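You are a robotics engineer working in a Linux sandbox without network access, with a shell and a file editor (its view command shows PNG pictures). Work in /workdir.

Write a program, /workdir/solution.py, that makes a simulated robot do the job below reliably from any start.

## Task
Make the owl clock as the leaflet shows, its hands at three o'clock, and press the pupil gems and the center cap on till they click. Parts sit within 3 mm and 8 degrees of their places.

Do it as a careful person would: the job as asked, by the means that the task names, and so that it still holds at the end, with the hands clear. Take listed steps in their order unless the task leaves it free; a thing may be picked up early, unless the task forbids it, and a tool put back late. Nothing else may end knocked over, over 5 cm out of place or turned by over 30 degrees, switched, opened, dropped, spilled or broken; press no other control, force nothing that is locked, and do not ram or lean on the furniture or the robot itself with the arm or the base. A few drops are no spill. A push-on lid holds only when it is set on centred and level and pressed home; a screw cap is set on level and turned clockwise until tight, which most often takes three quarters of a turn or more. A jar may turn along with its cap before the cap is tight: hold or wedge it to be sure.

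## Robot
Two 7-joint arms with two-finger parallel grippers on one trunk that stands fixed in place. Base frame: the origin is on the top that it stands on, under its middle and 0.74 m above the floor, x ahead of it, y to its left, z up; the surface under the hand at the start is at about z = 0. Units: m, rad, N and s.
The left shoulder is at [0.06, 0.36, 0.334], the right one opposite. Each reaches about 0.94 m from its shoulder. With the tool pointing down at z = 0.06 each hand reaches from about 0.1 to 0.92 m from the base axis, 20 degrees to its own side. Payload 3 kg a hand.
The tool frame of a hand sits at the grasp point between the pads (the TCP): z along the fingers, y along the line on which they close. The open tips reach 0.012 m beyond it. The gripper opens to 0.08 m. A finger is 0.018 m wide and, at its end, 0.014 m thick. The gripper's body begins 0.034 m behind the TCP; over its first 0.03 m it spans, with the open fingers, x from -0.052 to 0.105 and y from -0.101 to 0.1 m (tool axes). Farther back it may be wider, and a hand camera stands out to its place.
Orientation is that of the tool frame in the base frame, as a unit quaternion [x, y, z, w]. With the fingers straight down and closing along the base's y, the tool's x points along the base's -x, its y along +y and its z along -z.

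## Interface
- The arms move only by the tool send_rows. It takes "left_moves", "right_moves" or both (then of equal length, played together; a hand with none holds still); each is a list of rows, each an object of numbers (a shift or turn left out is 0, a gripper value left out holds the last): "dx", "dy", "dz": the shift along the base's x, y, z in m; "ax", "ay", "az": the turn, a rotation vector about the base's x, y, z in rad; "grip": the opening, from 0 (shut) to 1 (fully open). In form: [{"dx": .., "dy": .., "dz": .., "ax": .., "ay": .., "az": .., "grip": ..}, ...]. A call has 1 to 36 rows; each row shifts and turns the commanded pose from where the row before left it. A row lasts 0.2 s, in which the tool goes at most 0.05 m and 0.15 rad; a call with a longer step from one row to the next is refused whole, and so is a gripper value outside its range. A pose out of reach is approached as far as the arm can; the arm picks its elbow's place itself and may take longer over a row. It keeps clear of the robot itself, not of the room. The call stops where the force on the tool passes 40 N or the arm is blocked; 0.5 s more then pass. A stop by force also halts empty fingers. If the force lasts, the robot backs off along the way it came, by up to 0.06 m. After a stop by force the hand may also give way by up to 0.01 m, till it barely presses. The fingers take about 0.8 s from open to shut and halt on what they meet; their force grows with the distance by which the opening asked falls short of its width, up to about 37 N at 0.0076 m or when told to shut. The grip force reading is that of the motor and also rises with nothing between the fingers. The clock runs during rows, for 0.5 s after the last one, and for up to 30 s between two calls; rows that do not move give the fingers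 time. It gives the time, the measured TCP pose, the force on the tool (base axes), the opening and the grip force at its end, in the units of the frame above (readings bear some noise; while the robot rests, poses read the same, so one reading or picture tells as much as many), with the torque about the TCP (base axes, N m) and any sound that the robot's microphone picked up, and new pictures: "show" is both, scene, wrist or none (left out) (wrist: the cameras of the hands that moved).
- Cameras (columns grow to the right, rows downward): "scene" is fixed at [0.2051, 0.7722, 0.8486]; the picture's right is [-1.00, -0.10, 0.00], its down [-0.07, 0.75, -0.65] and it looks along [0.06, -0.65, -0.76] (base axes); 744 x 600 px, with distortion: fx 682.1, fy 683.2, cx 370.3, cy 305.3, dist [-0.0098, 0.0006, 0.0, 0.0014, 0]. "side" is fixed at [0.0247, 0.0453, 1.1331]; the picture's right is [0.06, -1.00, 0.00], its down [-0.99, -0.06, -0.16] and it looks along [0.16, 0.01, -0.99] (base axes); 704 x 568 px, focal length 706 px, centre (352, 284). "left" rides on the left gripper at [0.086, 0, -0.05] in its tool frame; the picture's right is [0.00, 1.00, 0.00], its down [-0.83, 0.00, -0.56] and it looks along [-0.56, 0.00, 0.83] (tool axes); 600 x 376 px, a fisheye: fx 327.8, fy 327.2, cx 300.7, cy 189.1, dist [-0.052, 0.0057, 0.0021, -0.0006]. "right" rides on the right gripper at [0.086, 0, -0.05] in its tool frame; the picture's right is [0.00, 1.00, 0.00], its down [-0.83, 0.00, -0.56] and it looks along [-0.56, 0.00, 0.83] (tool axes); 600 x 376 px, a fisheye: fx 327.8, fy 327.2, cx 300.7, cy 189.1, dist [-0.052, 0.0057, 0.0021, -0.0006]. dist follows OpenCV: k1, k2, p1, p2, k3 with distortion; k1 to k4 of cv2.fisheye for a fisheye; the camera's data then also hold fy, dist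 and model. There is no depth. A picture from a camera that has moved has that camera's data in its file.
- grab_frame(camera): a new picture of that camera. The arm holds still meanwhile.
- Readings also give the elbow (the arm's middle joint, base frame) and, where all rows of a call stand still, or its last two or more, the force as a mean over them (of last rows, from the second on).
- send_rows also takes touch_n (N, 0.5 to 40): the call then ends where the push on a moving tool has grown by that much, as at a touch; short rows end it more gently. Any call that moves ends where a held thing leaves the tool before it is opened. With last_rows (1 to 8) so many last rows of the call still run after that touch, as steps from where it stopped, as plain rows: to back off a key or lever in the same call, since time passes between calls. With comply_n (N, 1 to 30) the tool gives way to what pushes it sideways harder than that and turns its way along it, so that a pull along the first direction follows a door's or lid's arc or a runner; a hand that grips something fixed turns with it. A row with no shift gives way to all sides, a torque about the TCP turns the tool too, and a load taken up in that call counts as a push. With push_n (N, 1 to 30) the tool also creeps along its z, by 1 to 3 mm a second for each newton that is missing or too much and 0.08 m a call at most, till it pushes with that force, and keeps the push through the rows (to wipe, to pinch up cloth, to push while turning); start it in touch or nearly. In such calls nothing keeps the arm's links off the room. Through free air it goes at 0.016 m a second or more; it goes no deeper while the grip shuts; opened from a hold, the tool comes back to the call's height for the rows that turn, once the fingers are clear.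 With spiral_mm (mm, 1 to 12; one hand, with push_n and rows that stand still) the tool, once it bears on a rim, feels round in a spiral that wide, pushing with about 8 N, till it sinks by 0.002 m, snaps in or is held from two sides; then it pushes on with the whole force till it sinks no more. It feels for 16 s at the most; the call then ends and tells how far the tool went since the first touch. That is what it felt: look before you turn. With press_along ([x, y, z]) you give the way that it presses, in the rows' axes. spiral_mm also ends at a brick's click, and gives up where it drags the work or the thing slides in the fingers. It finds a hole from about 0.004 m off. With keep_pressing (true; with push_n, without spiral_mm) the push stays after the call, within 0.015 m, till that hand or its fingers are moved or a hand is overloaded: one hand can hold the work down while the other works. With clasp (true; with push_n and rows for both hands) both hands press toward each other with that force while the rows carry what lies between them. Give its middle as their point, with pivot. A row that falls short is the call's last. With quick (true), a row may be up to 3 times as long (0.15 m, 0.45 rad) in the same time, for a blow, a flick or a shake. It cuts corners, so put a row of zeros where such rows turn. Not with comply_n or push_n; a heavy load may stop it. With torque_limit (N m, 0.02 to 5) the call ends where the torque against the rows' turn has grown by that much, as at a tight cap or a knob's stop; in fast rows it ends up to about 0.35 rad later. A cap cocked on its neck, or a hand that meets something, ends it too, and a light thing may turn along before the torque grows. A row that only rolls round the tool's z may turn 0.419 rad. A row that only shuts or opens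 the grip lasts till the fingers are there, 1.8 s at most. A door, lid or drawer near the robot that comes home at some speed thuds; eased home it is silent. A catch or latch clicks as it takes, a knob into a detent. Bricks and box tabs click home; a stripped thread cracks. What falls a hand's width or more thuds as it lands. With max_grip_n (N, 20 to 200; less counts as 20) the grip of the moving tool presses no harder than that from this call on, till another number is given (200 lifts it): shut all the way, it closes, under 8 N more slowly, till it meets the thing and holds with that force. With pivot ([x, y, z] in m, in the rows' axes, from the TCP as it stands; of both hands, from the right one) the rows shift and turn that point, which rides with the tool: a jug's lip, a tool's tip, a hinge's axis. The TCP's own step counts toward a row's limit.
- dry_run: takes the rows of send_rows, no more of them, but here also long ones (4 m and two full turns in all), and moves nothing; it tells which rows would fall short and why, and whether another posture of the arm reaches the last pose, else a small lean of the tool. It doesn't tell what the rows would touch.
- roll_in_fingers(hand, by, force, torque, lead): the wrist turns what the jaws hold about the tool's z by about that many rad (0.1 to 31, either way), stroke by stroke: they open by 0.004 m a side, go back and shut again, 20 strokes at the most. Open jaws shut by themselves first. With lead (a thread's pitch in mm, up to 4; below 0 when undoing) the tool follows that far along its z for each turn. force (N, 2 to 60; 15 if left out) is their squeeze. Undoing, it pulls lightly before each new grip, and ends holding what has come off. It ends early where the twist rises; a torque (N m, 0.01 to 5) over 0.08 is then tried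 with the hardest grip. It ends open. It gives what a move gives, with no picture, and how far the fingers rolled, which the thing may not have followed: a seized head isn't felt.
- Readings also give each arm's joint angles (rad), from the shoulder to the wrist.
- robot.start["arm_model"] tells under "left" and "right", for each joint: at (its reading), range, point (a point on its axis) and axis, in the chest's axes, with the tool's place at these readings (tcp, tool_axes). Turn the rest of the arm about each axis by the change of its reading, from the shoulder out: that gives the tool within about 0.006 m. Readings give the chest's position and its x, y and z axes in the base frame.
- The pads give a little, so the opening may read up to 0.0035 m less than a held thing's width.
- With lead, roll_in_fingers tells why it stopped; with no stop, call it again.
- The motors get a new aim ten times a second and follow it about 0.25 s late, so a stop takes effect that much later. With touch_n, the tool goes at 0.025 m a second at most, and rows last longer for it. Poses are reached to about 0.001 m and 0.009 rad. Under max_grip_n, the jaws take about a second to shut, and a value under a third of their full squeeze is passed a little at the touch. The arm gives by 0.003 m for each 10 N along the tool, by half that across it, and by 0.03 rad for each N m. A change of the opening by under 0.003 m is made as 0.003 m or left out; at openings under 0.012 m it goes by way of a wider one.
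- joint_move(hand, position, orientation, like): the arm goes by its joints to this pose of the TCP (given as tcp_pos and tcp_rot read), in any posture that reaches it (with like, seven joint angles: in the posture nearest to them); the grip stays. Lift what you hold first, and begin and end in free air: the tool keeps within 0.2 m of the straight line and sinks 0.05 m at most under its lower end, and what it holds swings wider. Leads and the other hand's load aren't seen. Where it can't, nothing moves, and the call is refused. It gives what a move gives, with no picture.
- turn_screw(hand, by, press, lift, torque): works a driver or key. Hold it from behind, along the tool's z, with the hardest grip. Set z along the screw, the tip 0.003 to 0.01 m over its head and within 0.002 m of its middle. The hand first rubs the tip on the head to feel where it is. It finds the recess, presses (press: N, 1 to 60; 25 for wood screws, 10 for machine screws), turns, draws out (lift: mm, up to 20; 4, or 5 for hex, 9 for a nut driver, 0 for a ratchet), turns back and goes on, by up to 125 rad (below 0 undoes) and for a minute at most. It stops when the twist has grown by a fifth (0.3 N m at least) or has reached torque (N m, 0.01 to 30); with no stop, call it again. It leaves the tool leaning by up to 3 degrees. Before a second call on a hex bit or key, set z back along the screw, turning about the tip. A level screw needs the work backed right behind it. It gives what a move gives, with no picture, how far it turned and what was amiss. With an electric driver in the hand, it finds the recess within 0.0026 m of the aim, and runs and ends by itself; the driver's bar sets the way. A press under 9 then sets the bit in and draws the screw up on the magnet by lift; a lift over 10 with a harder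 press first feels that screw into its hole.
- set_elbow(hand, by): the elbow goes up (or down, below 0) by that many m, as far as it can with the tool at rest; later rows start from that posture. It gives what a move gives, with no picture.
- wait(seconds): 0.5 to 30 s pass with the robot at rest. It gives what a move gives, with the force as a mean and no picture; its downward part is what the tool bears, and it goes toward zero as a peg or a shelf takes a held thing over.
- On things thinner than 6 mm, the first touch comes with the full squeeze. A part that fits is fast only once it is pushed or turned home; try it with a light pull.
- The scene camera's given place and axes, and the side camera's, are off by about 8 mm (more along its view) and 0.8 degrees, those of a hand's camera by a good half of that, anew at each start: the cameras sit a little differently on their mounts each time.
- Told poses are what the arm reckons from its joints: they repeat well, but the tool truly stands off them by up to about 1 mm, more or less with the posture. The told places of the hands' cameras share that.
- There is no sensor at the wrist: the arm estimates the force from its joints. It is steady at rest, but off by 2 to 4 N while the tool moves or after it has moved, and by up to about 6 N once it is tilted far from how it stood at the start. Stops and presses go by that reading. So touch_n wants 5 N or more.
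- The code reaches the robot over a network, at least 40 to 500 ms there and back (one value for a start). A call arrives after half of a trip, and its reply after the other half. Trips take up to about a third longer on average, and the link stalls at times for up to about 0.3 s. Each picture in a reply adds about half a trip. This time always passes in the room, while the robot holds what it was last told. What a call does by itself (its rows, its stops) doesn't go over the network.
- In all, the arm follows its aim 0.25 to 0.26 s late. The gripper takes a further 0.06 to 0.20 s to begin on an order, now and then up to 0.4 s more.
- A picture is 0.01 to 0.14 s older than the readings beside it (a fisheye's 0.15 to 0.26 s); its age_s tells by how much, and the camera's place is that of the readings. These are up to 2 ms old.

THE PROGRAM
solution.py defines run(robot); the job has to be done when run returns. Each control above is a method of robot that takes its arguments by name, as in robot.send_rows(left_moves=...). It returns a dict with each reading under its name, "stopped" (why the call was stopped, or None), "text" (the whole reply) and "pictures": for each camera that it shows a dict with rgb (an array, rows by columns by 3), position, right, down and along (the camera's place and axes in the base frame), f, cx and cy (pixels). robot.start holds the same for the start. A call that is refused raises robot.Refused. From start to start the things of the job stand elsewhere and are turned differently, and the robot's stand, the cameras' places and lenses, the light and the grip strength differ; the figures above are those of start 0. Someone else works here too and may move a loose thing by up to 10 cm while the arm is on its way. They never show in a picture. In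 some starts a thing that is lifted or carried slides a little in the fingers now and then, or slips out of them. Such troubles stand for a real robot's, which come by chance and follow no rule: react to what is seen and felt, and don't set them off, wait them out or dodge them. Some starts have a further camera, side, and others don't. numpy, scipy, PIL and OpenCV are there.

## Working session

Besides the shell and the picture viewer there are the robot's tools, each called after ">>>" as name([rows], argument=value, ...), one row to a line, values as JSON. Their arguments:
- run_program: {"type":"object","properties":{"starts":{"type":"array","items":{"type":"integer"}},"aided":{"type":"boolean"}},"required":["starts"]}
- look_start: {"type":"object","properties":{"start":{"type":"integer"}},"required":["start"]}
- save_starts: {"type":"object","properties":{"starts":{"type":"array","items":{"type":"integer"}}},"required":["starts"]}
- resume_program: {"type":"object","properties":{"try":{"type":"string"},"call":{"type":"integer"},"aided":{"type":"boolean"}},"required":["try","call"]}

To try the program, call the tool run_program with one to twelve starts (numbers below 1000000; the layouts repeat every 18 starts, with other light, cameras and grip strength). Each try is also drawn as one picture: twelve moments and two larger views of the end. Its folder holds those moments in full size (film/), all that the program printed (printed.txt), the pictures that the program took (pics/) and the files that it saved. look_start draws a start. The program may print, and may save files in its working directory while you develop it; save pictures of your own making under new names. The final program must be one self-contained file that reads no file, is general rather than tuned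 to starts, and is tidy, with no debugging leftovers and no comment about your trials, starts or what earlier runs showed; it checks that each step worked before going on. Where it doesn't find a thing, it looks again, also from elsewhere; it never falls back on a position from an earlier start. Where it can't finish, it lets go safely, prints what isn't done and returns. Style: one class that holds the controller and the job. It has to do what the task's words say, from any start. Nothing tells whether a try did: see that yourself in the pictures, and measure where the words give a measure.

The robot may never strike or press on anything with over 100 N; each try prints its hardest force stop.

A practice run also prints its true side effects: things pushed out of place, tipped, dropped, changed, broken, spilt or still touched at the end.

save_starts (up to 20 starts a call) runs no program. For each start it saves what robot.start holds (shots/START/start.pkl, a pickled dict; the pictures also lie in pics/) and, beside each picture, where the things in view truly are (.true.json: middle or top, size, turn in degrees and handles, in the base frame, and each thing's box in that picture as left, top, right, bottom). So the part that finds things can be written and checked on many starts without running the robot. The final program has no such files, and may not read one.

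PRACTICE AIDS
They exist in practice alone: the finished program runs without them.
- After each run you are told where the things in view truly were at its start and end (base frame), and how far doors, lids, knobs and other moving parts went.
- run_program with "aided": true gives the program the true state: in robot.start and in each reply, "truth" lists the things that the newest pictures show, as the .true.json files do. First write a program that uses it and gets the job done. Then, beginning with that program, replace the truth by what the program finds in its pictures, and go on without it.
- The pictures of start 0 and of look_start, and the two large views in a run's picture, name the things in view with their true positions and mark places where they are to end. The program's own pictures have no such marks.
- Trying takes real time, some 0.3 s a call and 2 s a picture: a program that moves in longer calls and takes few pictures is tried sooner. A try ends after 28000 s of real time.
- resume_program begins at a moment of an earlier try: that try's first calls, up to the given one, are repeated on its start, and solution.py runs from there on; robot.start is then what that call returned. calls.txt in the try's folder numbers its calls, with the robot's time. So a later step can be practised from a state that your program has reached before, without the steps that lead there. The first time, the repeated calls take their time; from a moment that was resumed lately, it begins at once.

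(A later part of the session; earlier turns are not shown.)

View /tmp/v/side0.png

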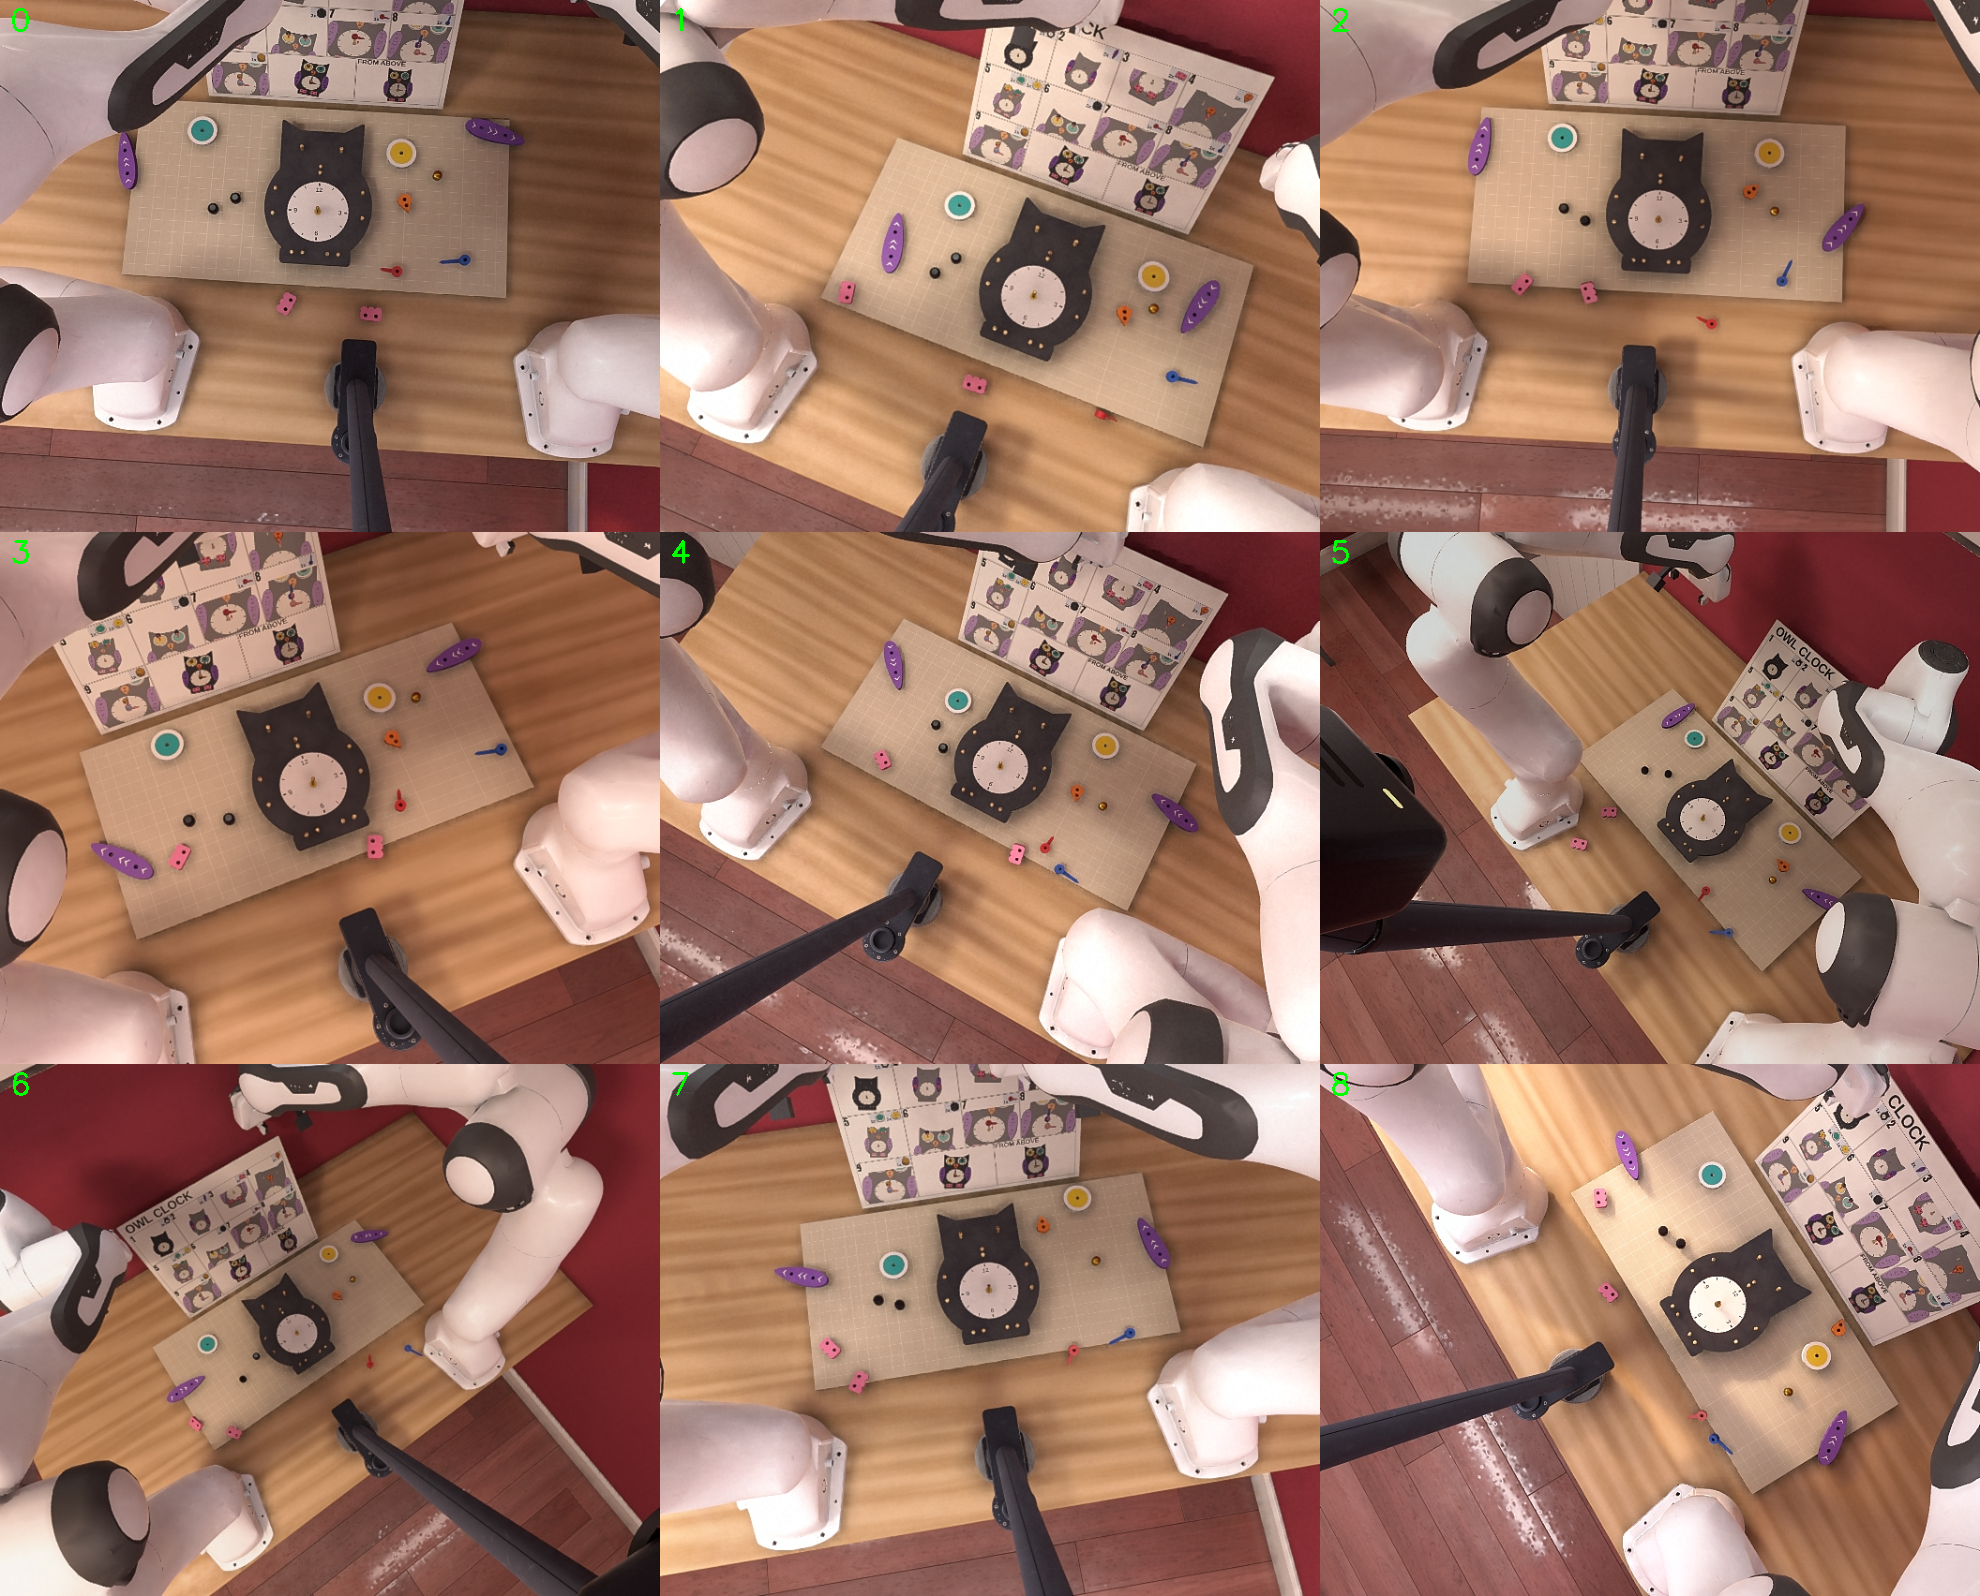

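View /tmp/v/scene0.png

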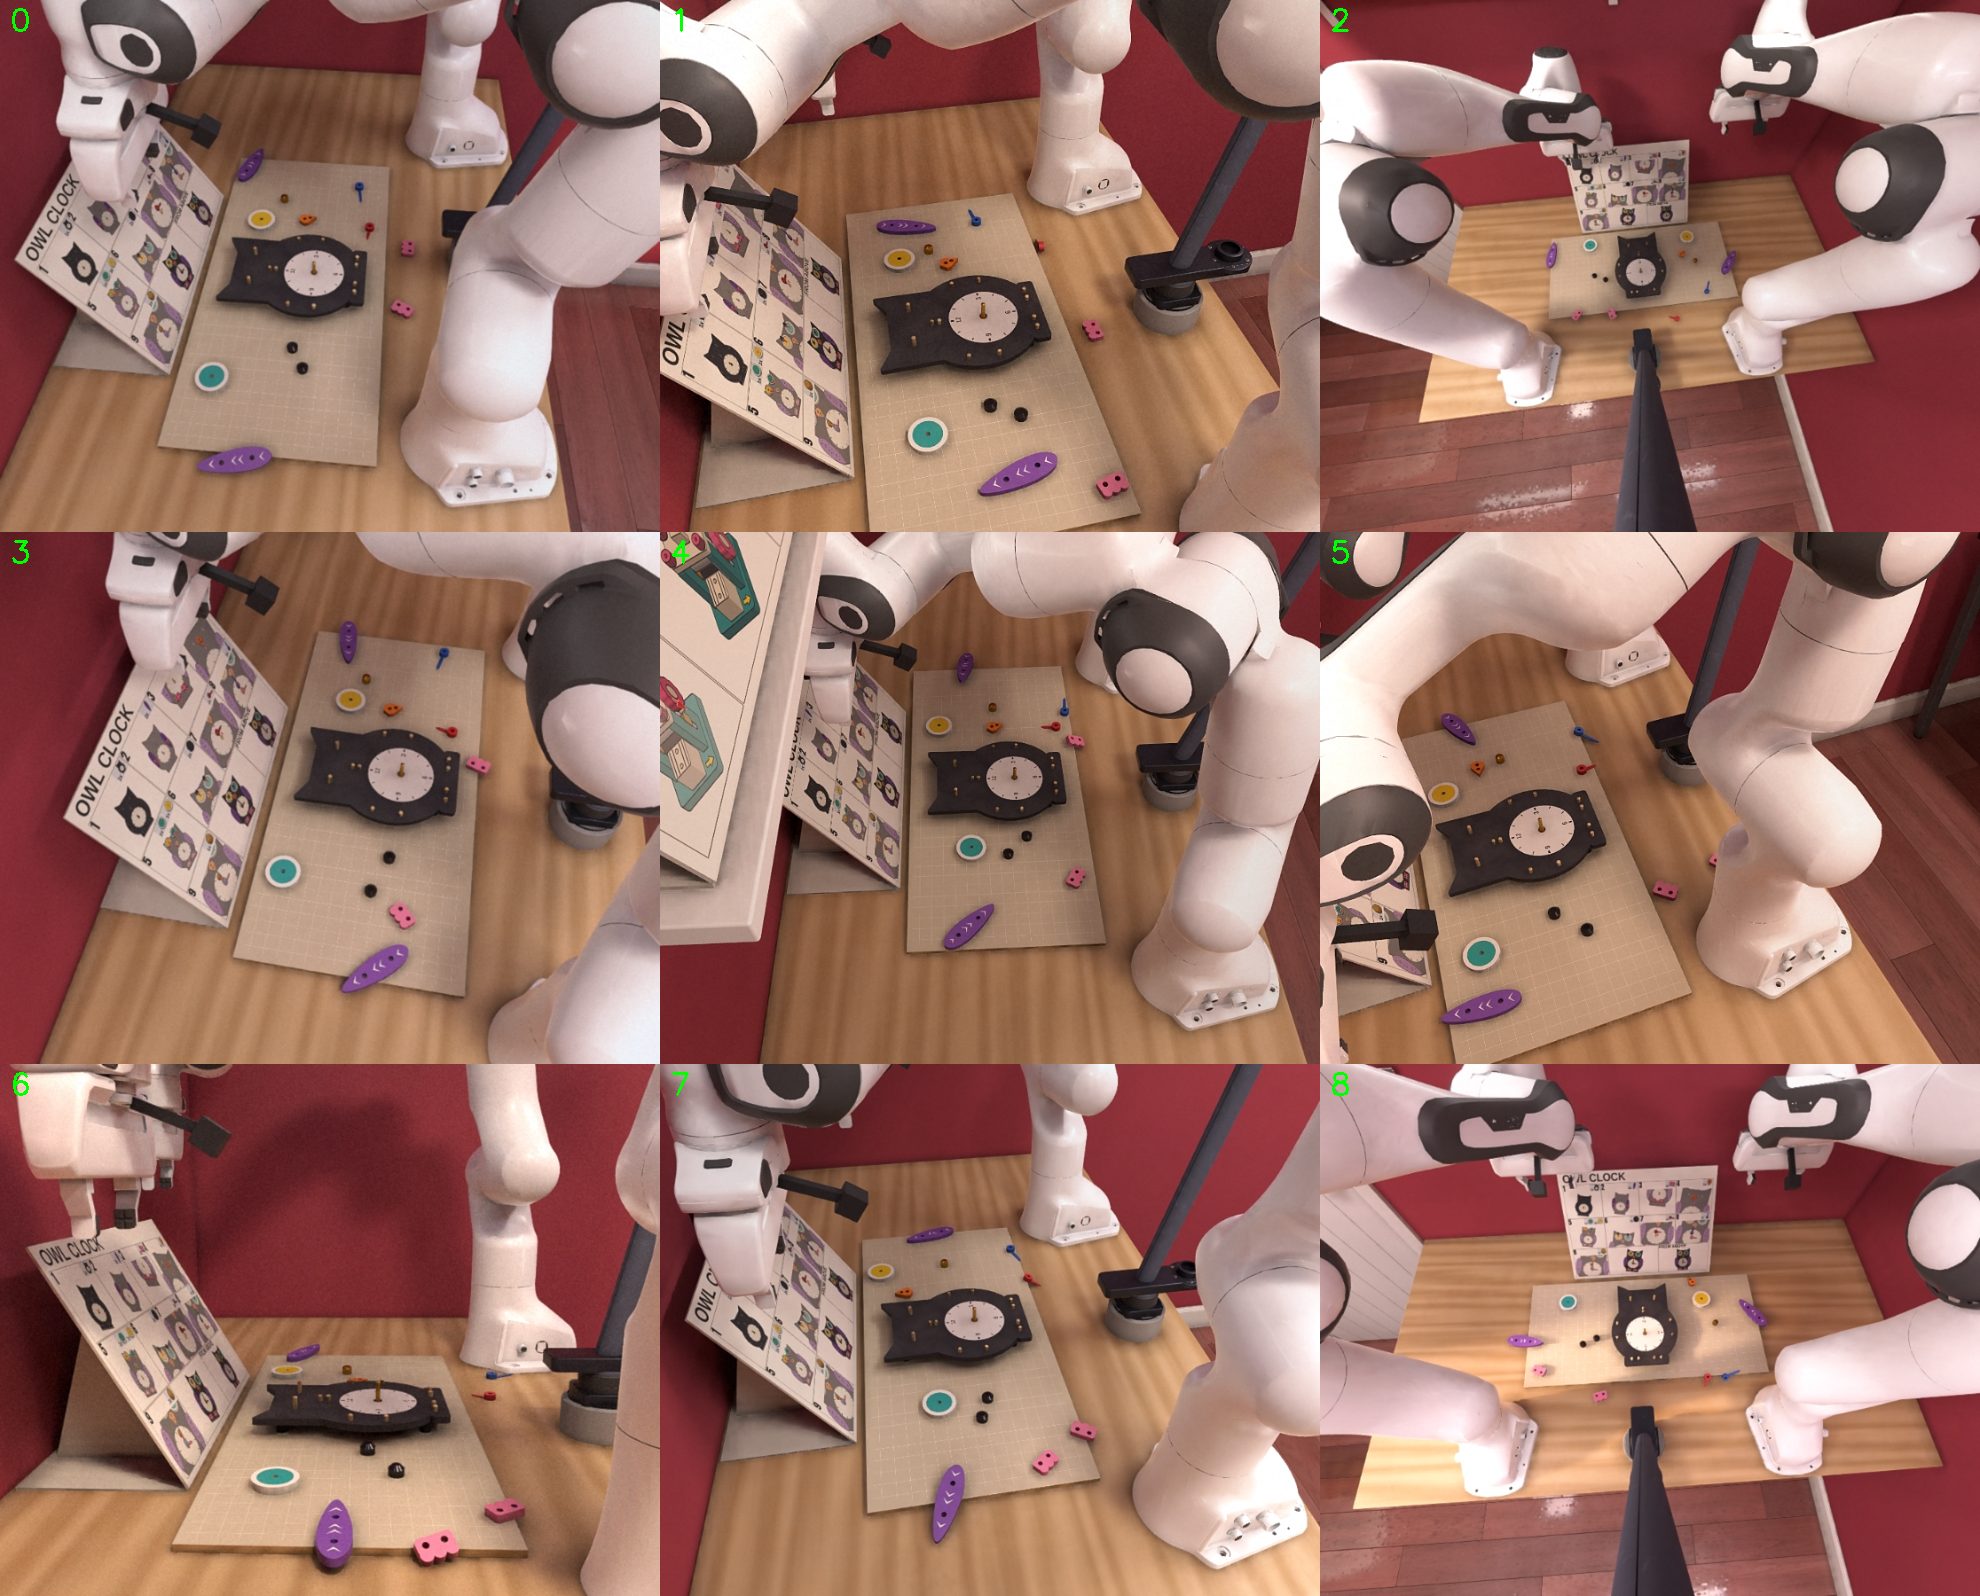

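View /tmp/v/l.png

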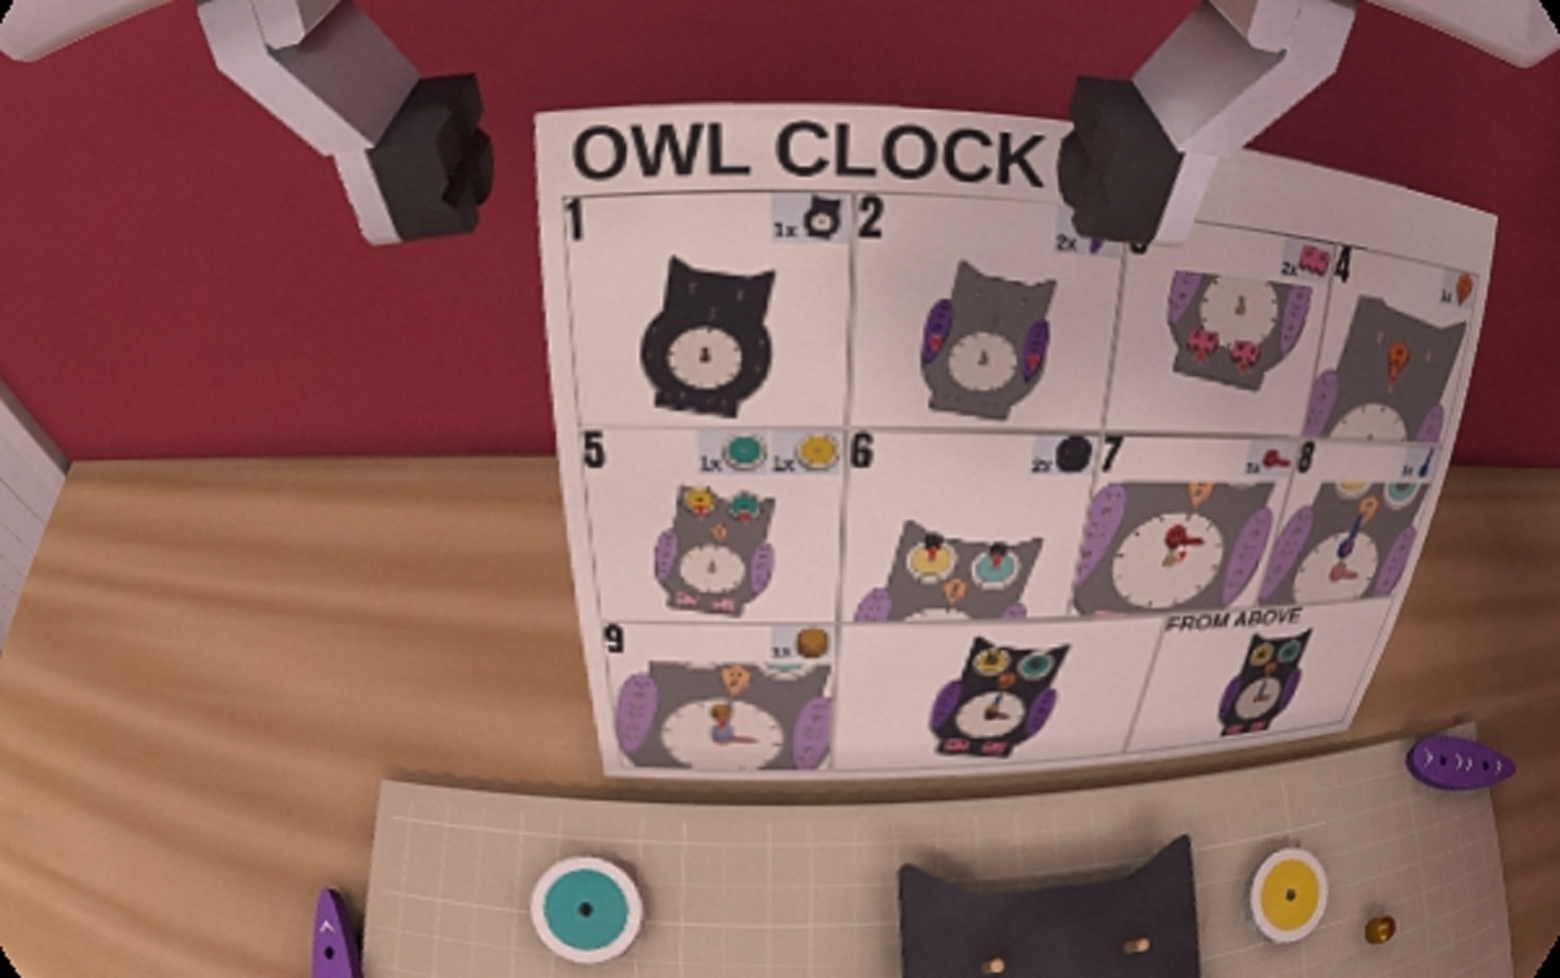

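```bash
cd /workdir; cat > lib.py <<'E'
import numpy as np, cv2, json, pickle
def project(cam,P):
    P=np.asarray(P,float)
    d=P-np.asarray(cam['position'])
    x=d@np.asarray(cam['right']);y=d@np.asarray(cam['down']);z=d@np.asarray(cam['along'])
    k=cam.get('dist')
    if cam.get('model')=='fisheye':
        r=np.hypot(x,y)+1e-12; t=np.arctan2(r,z); t2=t*t
        td=t*(1+t2*(k[0]+t2*(k[1]+t2*(k[2]+t2*k[3]))))
        a=x/r*td;b=y/r*td
    else:
        a=x/z;b=y/z
        if k is not None:
            r2=a*a+b*b; g=1+k[0]*r2+k[1]*r2*r2+k[4]*r2**3
            a,b=a*g+2*k[2]*a*b+k[3]*(r2+2*a*a), b*g+k[2]*(r2+2*b*b)+2*k[3]*a*b
    return np.stack([cam['f']*a+cam['cx'],cam.get('fy',cam['f'])*b+cam['cy']],-1)
def warp(cam,o,u,v,w,h,interp=cv2.INTER_CUBIC):
    i,j=np.meshgrid(np.arange(w),np.arange(h))
    P=np.asarray(o)+i[...,None]*np.asarray(u)+j[...,None]*np.asarray(v)
    m=project(cam,P).astype(np.float32)
    return cv2.remap(cam['rgb'],m[...,0],m[...,1],interp)
def start(s): return pickle.load(open(f'shots/{s}/start.pkl','rb'))
def truth(s):
    th={}
    for c in ['scene','side','left','right']:
        try: t=json.load(open(f'shots/{s}/pics/000_{c}.true.json'))
        except: continue
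        for x in t['things']: th[(x['name'],tuple(x['centre']))]=x
    return list(th.values())
def save(n,im): cv2.imwrite(n,np.ascontiguousarray(im[...,::-1]) if im.ndim==3 else im)
E
python3 -c "
from lib import *
ims=[]
for s in range(18):
    d=start(s); L=[t for t in truth(s) if 'leaflet' in t['name']][0]
    c=np.array(L['centre']); 
    up=np.array([0.193,0,0.265]);up/=np.linalg.norm(up)
    cam=min([d['pictures'][k] for k in ['left','right']],key=lambda p:abs(p['position'][1]-c[1]))
    px=0.00075
    im=warp(cam,c+up*0.17+np.array([0,0.22,0]),[0,-px,0],-up*px,600,450)
    cv2.putText(im,str(s),(10,30),0,1,(0,255,0),2)
    ims.append(im)
for k in range(2):
  save(f'/tmp/v/leaf{k}.png',np.vstack([np.hstack(ims[9*k+3*r:9*k+3*r+3]) for r in range(3)]))
"
```

```text
(no output)
```

View /tmp/v/leaf0.png

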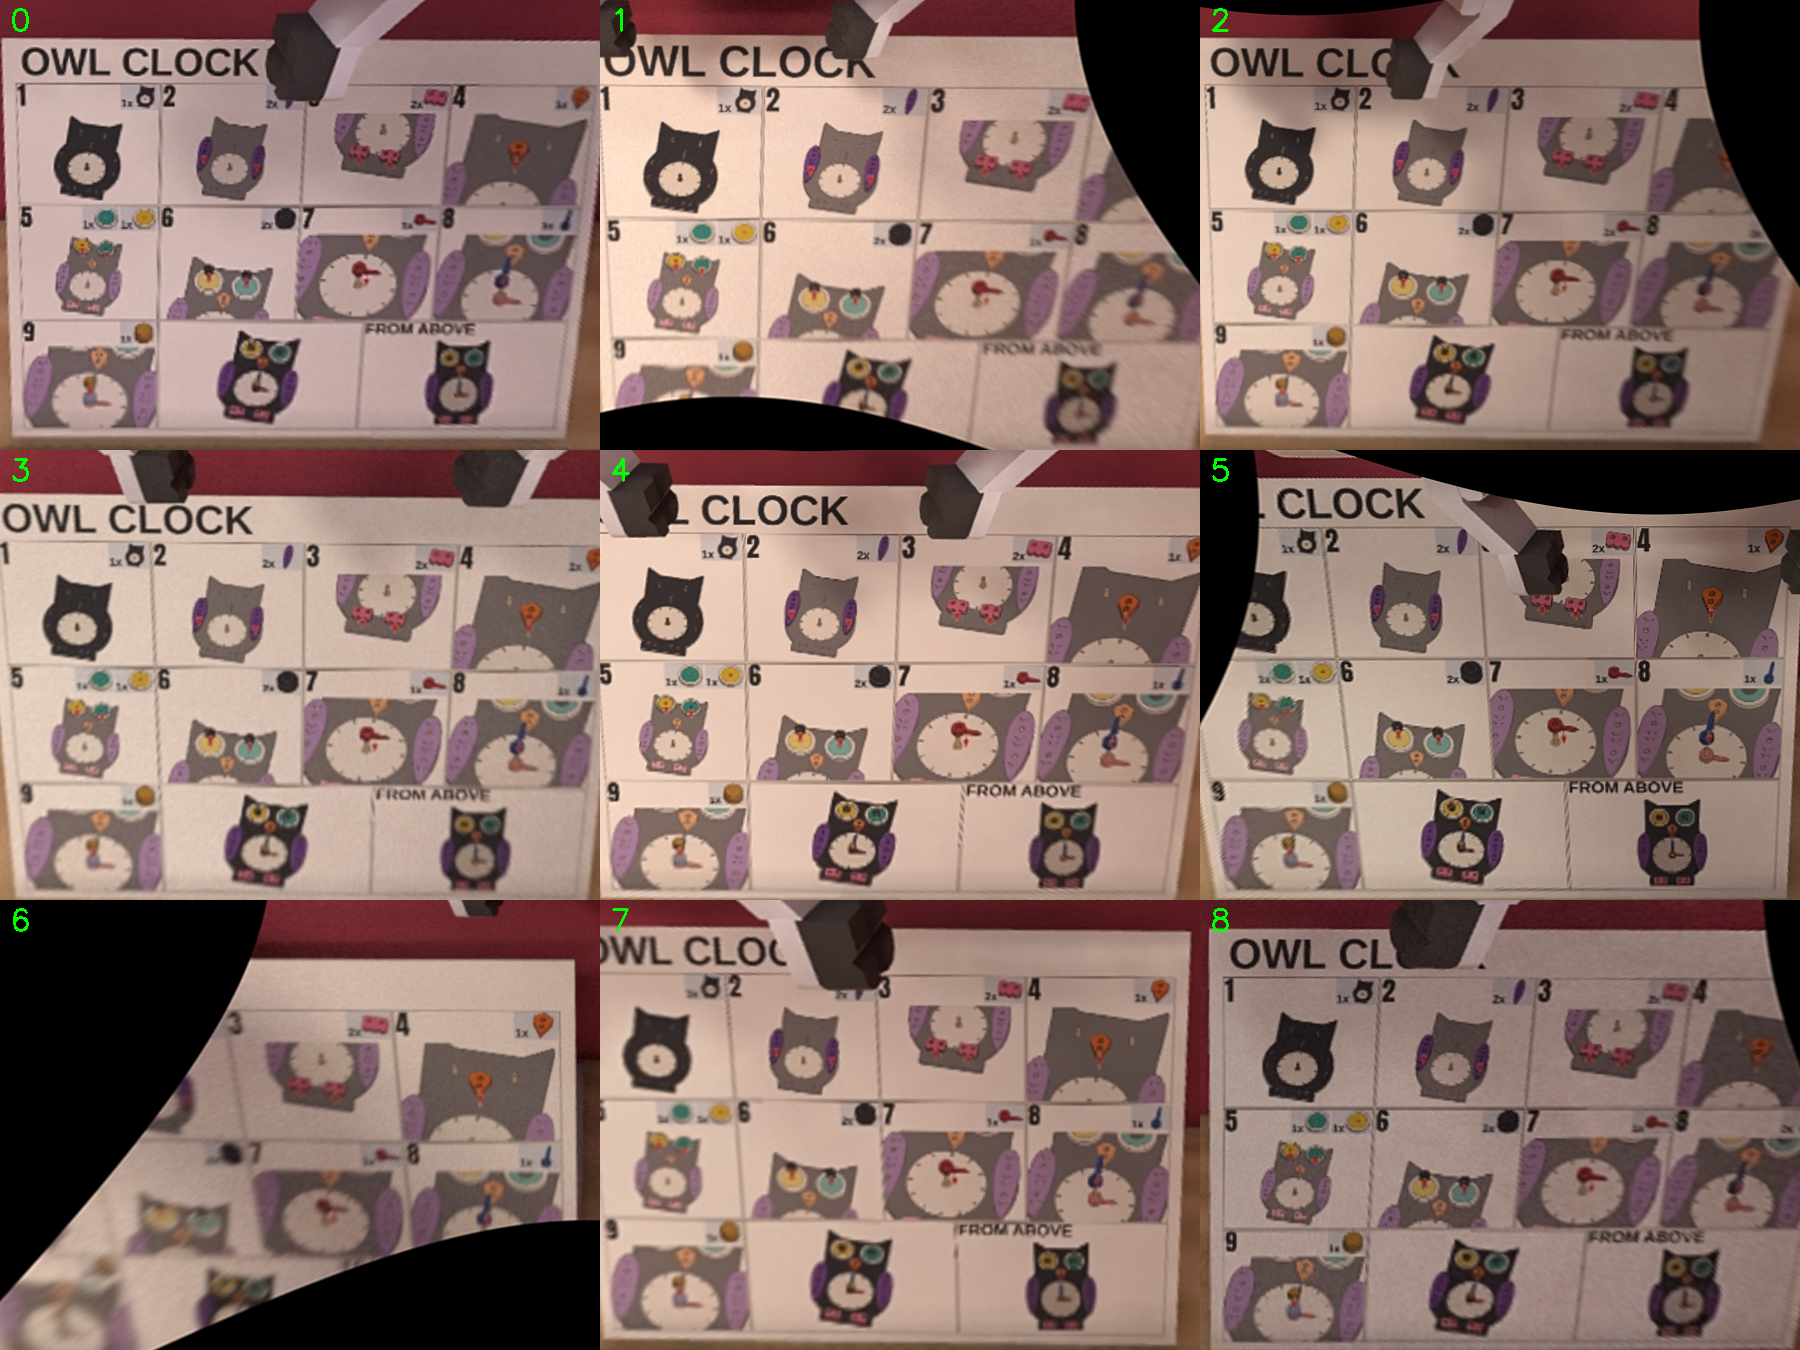

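View /tmp/v/leaf1.png

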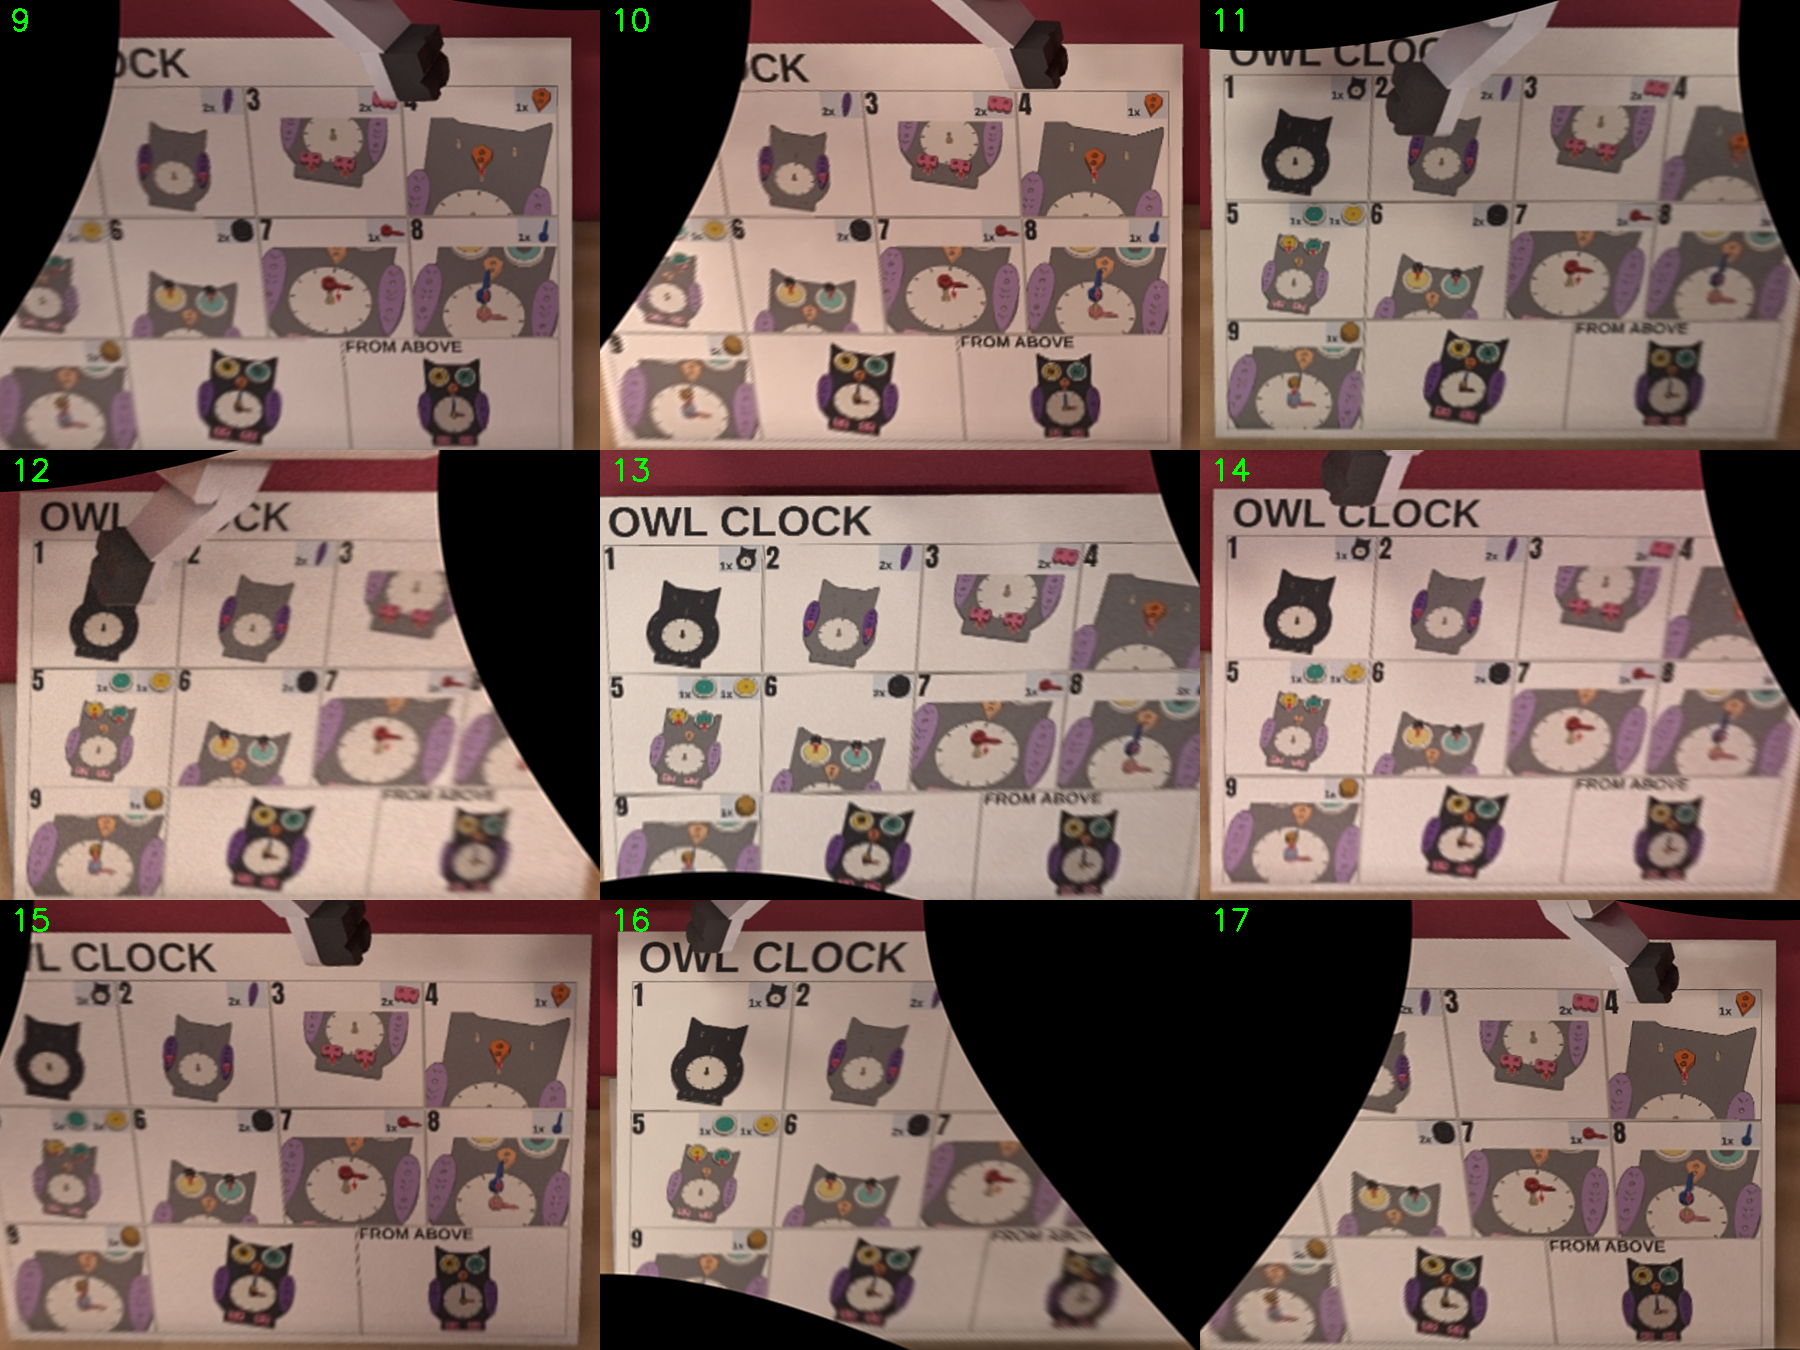

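```bash
cd /workdir
cat > base.py <<'E'
import numpy as np, pickle, time
from scipy.spatial.transform import Rotation as Rot
DOWN=Rot.from_quat([0,1,0,0]).as_matrix()
def rz(a): return Rot.from_rotvec([0,0,a]).as_matrix()
CAMP=np.array([0.086,0,-0.05]); CAMD=np.array([-0.5622,0,0.8269])
class B:
    def __init__(s,robot):
        s.r=robot; s.st=robot.start; s.shots=[]
    def pose(s,h): return np.array(s.st[h+'_tcp_pos']),Rot.from_quat(s.st[h+'_tcp_rot']).as_matrix()
    def rows(s,h,p,R=None,grip=None,v=0.045,w=0.14):
        p0,R0=s.pose(h); R=R0 if R is None else R
        d=np.array(p)-p0; a=Rot.from_matrix(R@R0.T).as_rotvec()
        n=int(max(1,np.ceil(np.linalg.norm(d)/v),np.ceil(np.linalg.norm(a)/w)))
        row=dict(zip(['dx','dy','dz','ax','ay','az'],map(float,np.r_[d,a]/n)))
        if grip is not None: row['grip']=grip
        return [row]*n
    def go(s,h,p,R=None,grip=None,v=0.045,w=0.14,**k):
        s.st=s.r.send_rows(**{h+'_moves':s.rows(h,p,R,grip,v,w)},**k)
        p1,R1=s.pose(h)
        print(h,'go',np.round(p,4),'err',np.round((p1-p)*1e3,1),'rot',None if R is None else np.round(Rot.from_matrix(R1@R.T).as_rotvec(),3),s.st['stopped'],s.st[h+'_ft_force'],s.st[h+'_joint angles'],s.st['time_s'])
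        return s.st
    def shot(s,h,tag=''):
        r=s.r.grab_frame(camera=h)
        c=r['pictures'][h]
        s.shots.append(dict(cam=c,hand=h,tag=tag,tcp=s.pose(h) if h in('left','right') else None,truth=r.get('truth'),text=r['text']))
        return c
    def lookat(s,h,P,dist,yaw,pitch):
        R=rz(yaw)@Rot.from_rotvec([0,pitch,0]).as_matrix()@DOWN
        s.go(h,np.array(P)-R@CAMD*dist-R@CAMP,R)
    def dump(s): pickle.dump(s.shots,open('shots.pkl','wb'))
E
cat > /tmp/e1.py <<'E'
def run(robot):
    b=B(robot); T={}
    for t in robot.start['truth']: print(t) if not isinstance(t,dict) else T.setdefault(t['name'],[]).append(t)
    h='left'
    b.go(h,[0.35,0.2,0.3]); b.go('right',[0.35,-0.35,0.3])
    print(b.st['text'])
    for P in ([0.52,-0.04,0.04],[0.52,0.08,0.04],[0.6,0.12,0.17],[0.62,-0.03,0.18]):
        b.lookat(h,P,0.17,0,-0.25); b.shot(h,'leaf')
    print(b.shots[-1]['text'])
    b.go(h,[0.35,0.1,0.25],DOWN)
    for yaw in (0,0.8,1.6,-0.8,-1.6):
        b.lookat(h,[0.325,0.08,0.04],0.22,yaw,0.3); b.shot(h,'body')
        b.lookat(h,[0.30,0.08,0.04],0.16,yaw,0.); b.shot(h,'body')
    b.go(h,[0.35,0.1,0.2],DOWN)
    for P in ([0.39,0.08,0.04],[0.29,0.08,0.04],[0.23,0.08,0.04],[0.3,0.15,0.04]):
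        b.lookat(h,P,0.11,0,0.); b.shot(h,'close')
        b.lookat(h,P,0.12,0,0.3); b.shot(h,'close')
    b.go(h,[0.35,0.3,0.2],DOWN)
    for P in ([0.30,0.24,0.015],[0.428,0.293,0.018]):
        b.lookat(h,P,0.11,0,0.); b.shot(h,'part')
    b.go(h,[0.3,0.4,0.3],DOWN)
    h='right'
    for P in ([0.456,-0.223,0.018],[0.372,-0.124,0.018],[0.319,-0.071,0.018],[0.223,-0.159,0.018],[0.199,-0.051,0.018]):
        b.lookat(h,P,0.13,0,0.1); b.shot(h,'part')
        b.lookat(h,P,0.10,0,0.); b.shot(h,'part')
    b.go(h,[0.25,-0.05,0.15],DOWN)
    b.go(h,[0.2,-0.02,0.12],rz(1.57)@DOWN)
    b.lookat(h,[0.124,-0.021,0.009],0.13,1.57,0.);b.shot(h,'part')
    b.dump()
E
cat base.py /tmp/e1.py > solution.py
```

```text
(no output)
```

>>> run_program(starts=[0], aided=true)

```text
start 0: the program ran to its end; ended at 110 s after 78 calls; force stops 0; side effects: none; picture: runs/002_start0/film.png
truly, at the start (base frame, m): owl clock body middle [0.325, 0.08, 0.036], turned -90.0 degrees; owl wing middle [0.368, 0.422, 0.01], turned 105.0 degrees; yellow eye disc middle [0.408, -0.059, 0.014], turned -165.0 degrees; owl foot middle [0.124, -0.021, 0.005], turned 88.0 degrees; owl wing middle [0.456, -0.223, 0.014], turned -15.0 degrees; teal eye disc middle [0.428, 0.293, 0.014], turned -19.0 degrees; owl foot middle [0.132, 0.124, 0.005], turned 154.0 degrees; owl beak middle [0.319, -0.071, 0.014], turned -70.0 degrees; hour hand middle [0.199, -0.051, 0.014], turned -7.0 degrees; minute hand middle [0.223, -0.159, 0.014], turned 8.0 degrees; pupil gem middle [0.31, 0.225, 0.016], turned -90.0 degrees; pupil gem middle [0.289, 0.262, 0.016], turned -166.0 degrees; center cap middle [0.372, -0.124, 0.016], turned 48.0 degrees; owl clock leaflet middle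 [0.595, 0.08, 0.133], turned -90.0 degrees; beige project board middle [0.325, 0.08, 0.005], turned -90.0 degrees
truly, at the end (base frame, m): owl clock body middle [0.325, 0.08, 0.036], turned -90.0 degrees; owl wing middle [0.368, 0.422, 0.01], turned 105.0 degrees; yellow eye disc middle [0.408, -0.059, 0.014], turned -165.0 degrees; owl foot middle [0.124, -0.021, 0.005], turned 88.0 degrees; owl wing middle [0.456, -0.223, 0.014], turned -15.0 degrees; teal eye disc middle [0.428, 0.293, 0.014], turned -19.0 degrees; owl foot middle [0.132, 0.124, 0.005], turned 154.0 degrees; owl beak middle [0.319, -0.071, 0.014], turned -70.0 degrees; hour hand middle [0.199, -0.051, 0.014], turned -7.0 degrees; minute hand middle [0.223, -0.159, 0.014], turned 8.0 degrees; pupil gem middle [0.31, 0.225, 0.016], turned -90.0 degrees; pupil gem middle [0.289, 0.262, 0.016], turned -166.0 degrees; center cap middle [0.372, -0.124, 0.016], turned 48.0 degrees; beige project board middle [0.325, 0.08, 0.005], turned -90.0 degrees
err [ 2.2  5.8 13.6] rot [0.    0.004 0.004] None [1.2, 1.2, -0.9] [-1.243, 0.044, 1.531, 3.033, -0.358, 0.119, 0.649] 71.1
left go [0.4522 0.293  0.059 ] err [-0.2 -0.6  1. ] rot [ 0.002 -0.004  0.002] None [0.0, 1.4, -0.4] [-0.653, 0.307, 0.674, 2.67, -0.716, 0.295, 0.693] 74.7
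left go [0.3 0.4 0.3] err [-0.2  1.6 -0.1] rot [ 0.004  0.004 -0.006] None [1.0, 1.3, -0.4] [-0.641, -1.141, 0.454, 2.955, 0.422, 1.312, -0.56] 79.1
right go [ 0.4746 -0.223   0.0739] err [-0.3  0.3 -0. ] rot [-0.     0.004 -0.004] None [-1.0, 1.0, 0.9] [0.14, 0.255, 0.162, 2.534, -0.023, 0.456, 0.323] 81.3
right go [ 0.4858 -0.223   0.0507] err [0.1 0.2 1.3] rot [ 0.002 -0.006  0.008] None [-0.1, 0.5, 0.8] [0.188, 0.325, 0.099, 2.553, -0.122, 0.258, 0.394] 83.1
right go [ 0.3906 -0.124   0.0739] err [ 0.6 -0.2 -0.6] rot [-0.002  0.    -0.004] None [-2.1, 1.5, 0.1] [0.335, 0.201, 0.257, 2.642, 0.012, 0.389, 0.581] 85.7
right go [ 0.4018 -0.124   0.0507] err [ 0.5  0.1 -0.2] rot [-0.002  0.006 -0.004] None [-1.3, 0.3, 1.4] [0.424, 0.283, 0.143, 2.644, -0.168, 0.229, 0.728] 87.4
right go [ 0.3376 -0.071   0.0739] err [-0.7 -0.2  0.6] rot [ 0.    -0.008  0.004] None [-1.6, 0.2, 0.1] [0.45, 0.187, 0.323, 2.674, 0.012, 0.358, 0.756] 89.3
right go [ 0.3488 -0.071   0.0507] err [ 0.2 -0.1 -0.5] rot [0.002 0.006 0.004] None [-0.4, -0.1, 1.5] [0.562, 0.272, 0.176, 2.669, -0.208, 0.211, 0.93] 91.0
right go [ 0.2416 -0.159   0.0739] err [-0.2  0.5 -0.3] rot [-0.     0.    -0.008] None [-0.5, 1.2, 0.3] [-0.056, -0.094, 1.042, 3.03, 0.661, 0.269, 0.34] 94.2
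right go [ 0.2528 -0.159   0.0507] err [-0.1 -0.7  0.4] rot [0.    0.    0.002] None [-1.0, 0.1, 0.0] [-0.672, -0.538, 1.909, 2.908, 1.504, 0.506, -0.206] 97.1
right go [ 0.2176 -0.051   0.0739] err [-0.5  0.6 -0.2] rot [-0.004 -0.002  0.   ] None [0.6, 0.1, 1.2] [-0.522, -0.545, 1.833, 2.74, 1.206, 0.668, 0.218] 99.2
right go [ 0.2288 -0.051   0.0507] err [ 0.6 -0.3 -0.2] rot [ 0.002 -0.002  0.002] None [-0.8, 0.7, 0.5] [-0.632, -0.62, 2.004, 2.714, 1.356, 0.569, 0.138] 101.0
right go [ 0.25 -0.05  0.15] err [-0.3 -0.4  0.3] rot [ 0.004 -0.002  0.   ] None [-1.7, 0.8, -0.9] [-0.201, -0.649, 1.396, 2.765, 0.993, 0.791, 0.33] 103.2
right go [ 0.2  -0.02  0.12] err [0.5 0.1 0.5] rot [-0.003 -0.003  0.006] None [-1.5, 1.0, 0.7] [-0.138, -0.295, 1.466, 2.789, 0.67, 0.478, -0.866] 106.6
right go [ 0.124  -0.0081  0.0665] err [-0.2 -1.  -0.6] rot [-0.    -0.003 -0.002] None [-1.5, 0.1, 0.4] [0.485, 0.199, 0.749, 2.808, -0.641, 0.23, 0.283] 109.0
```

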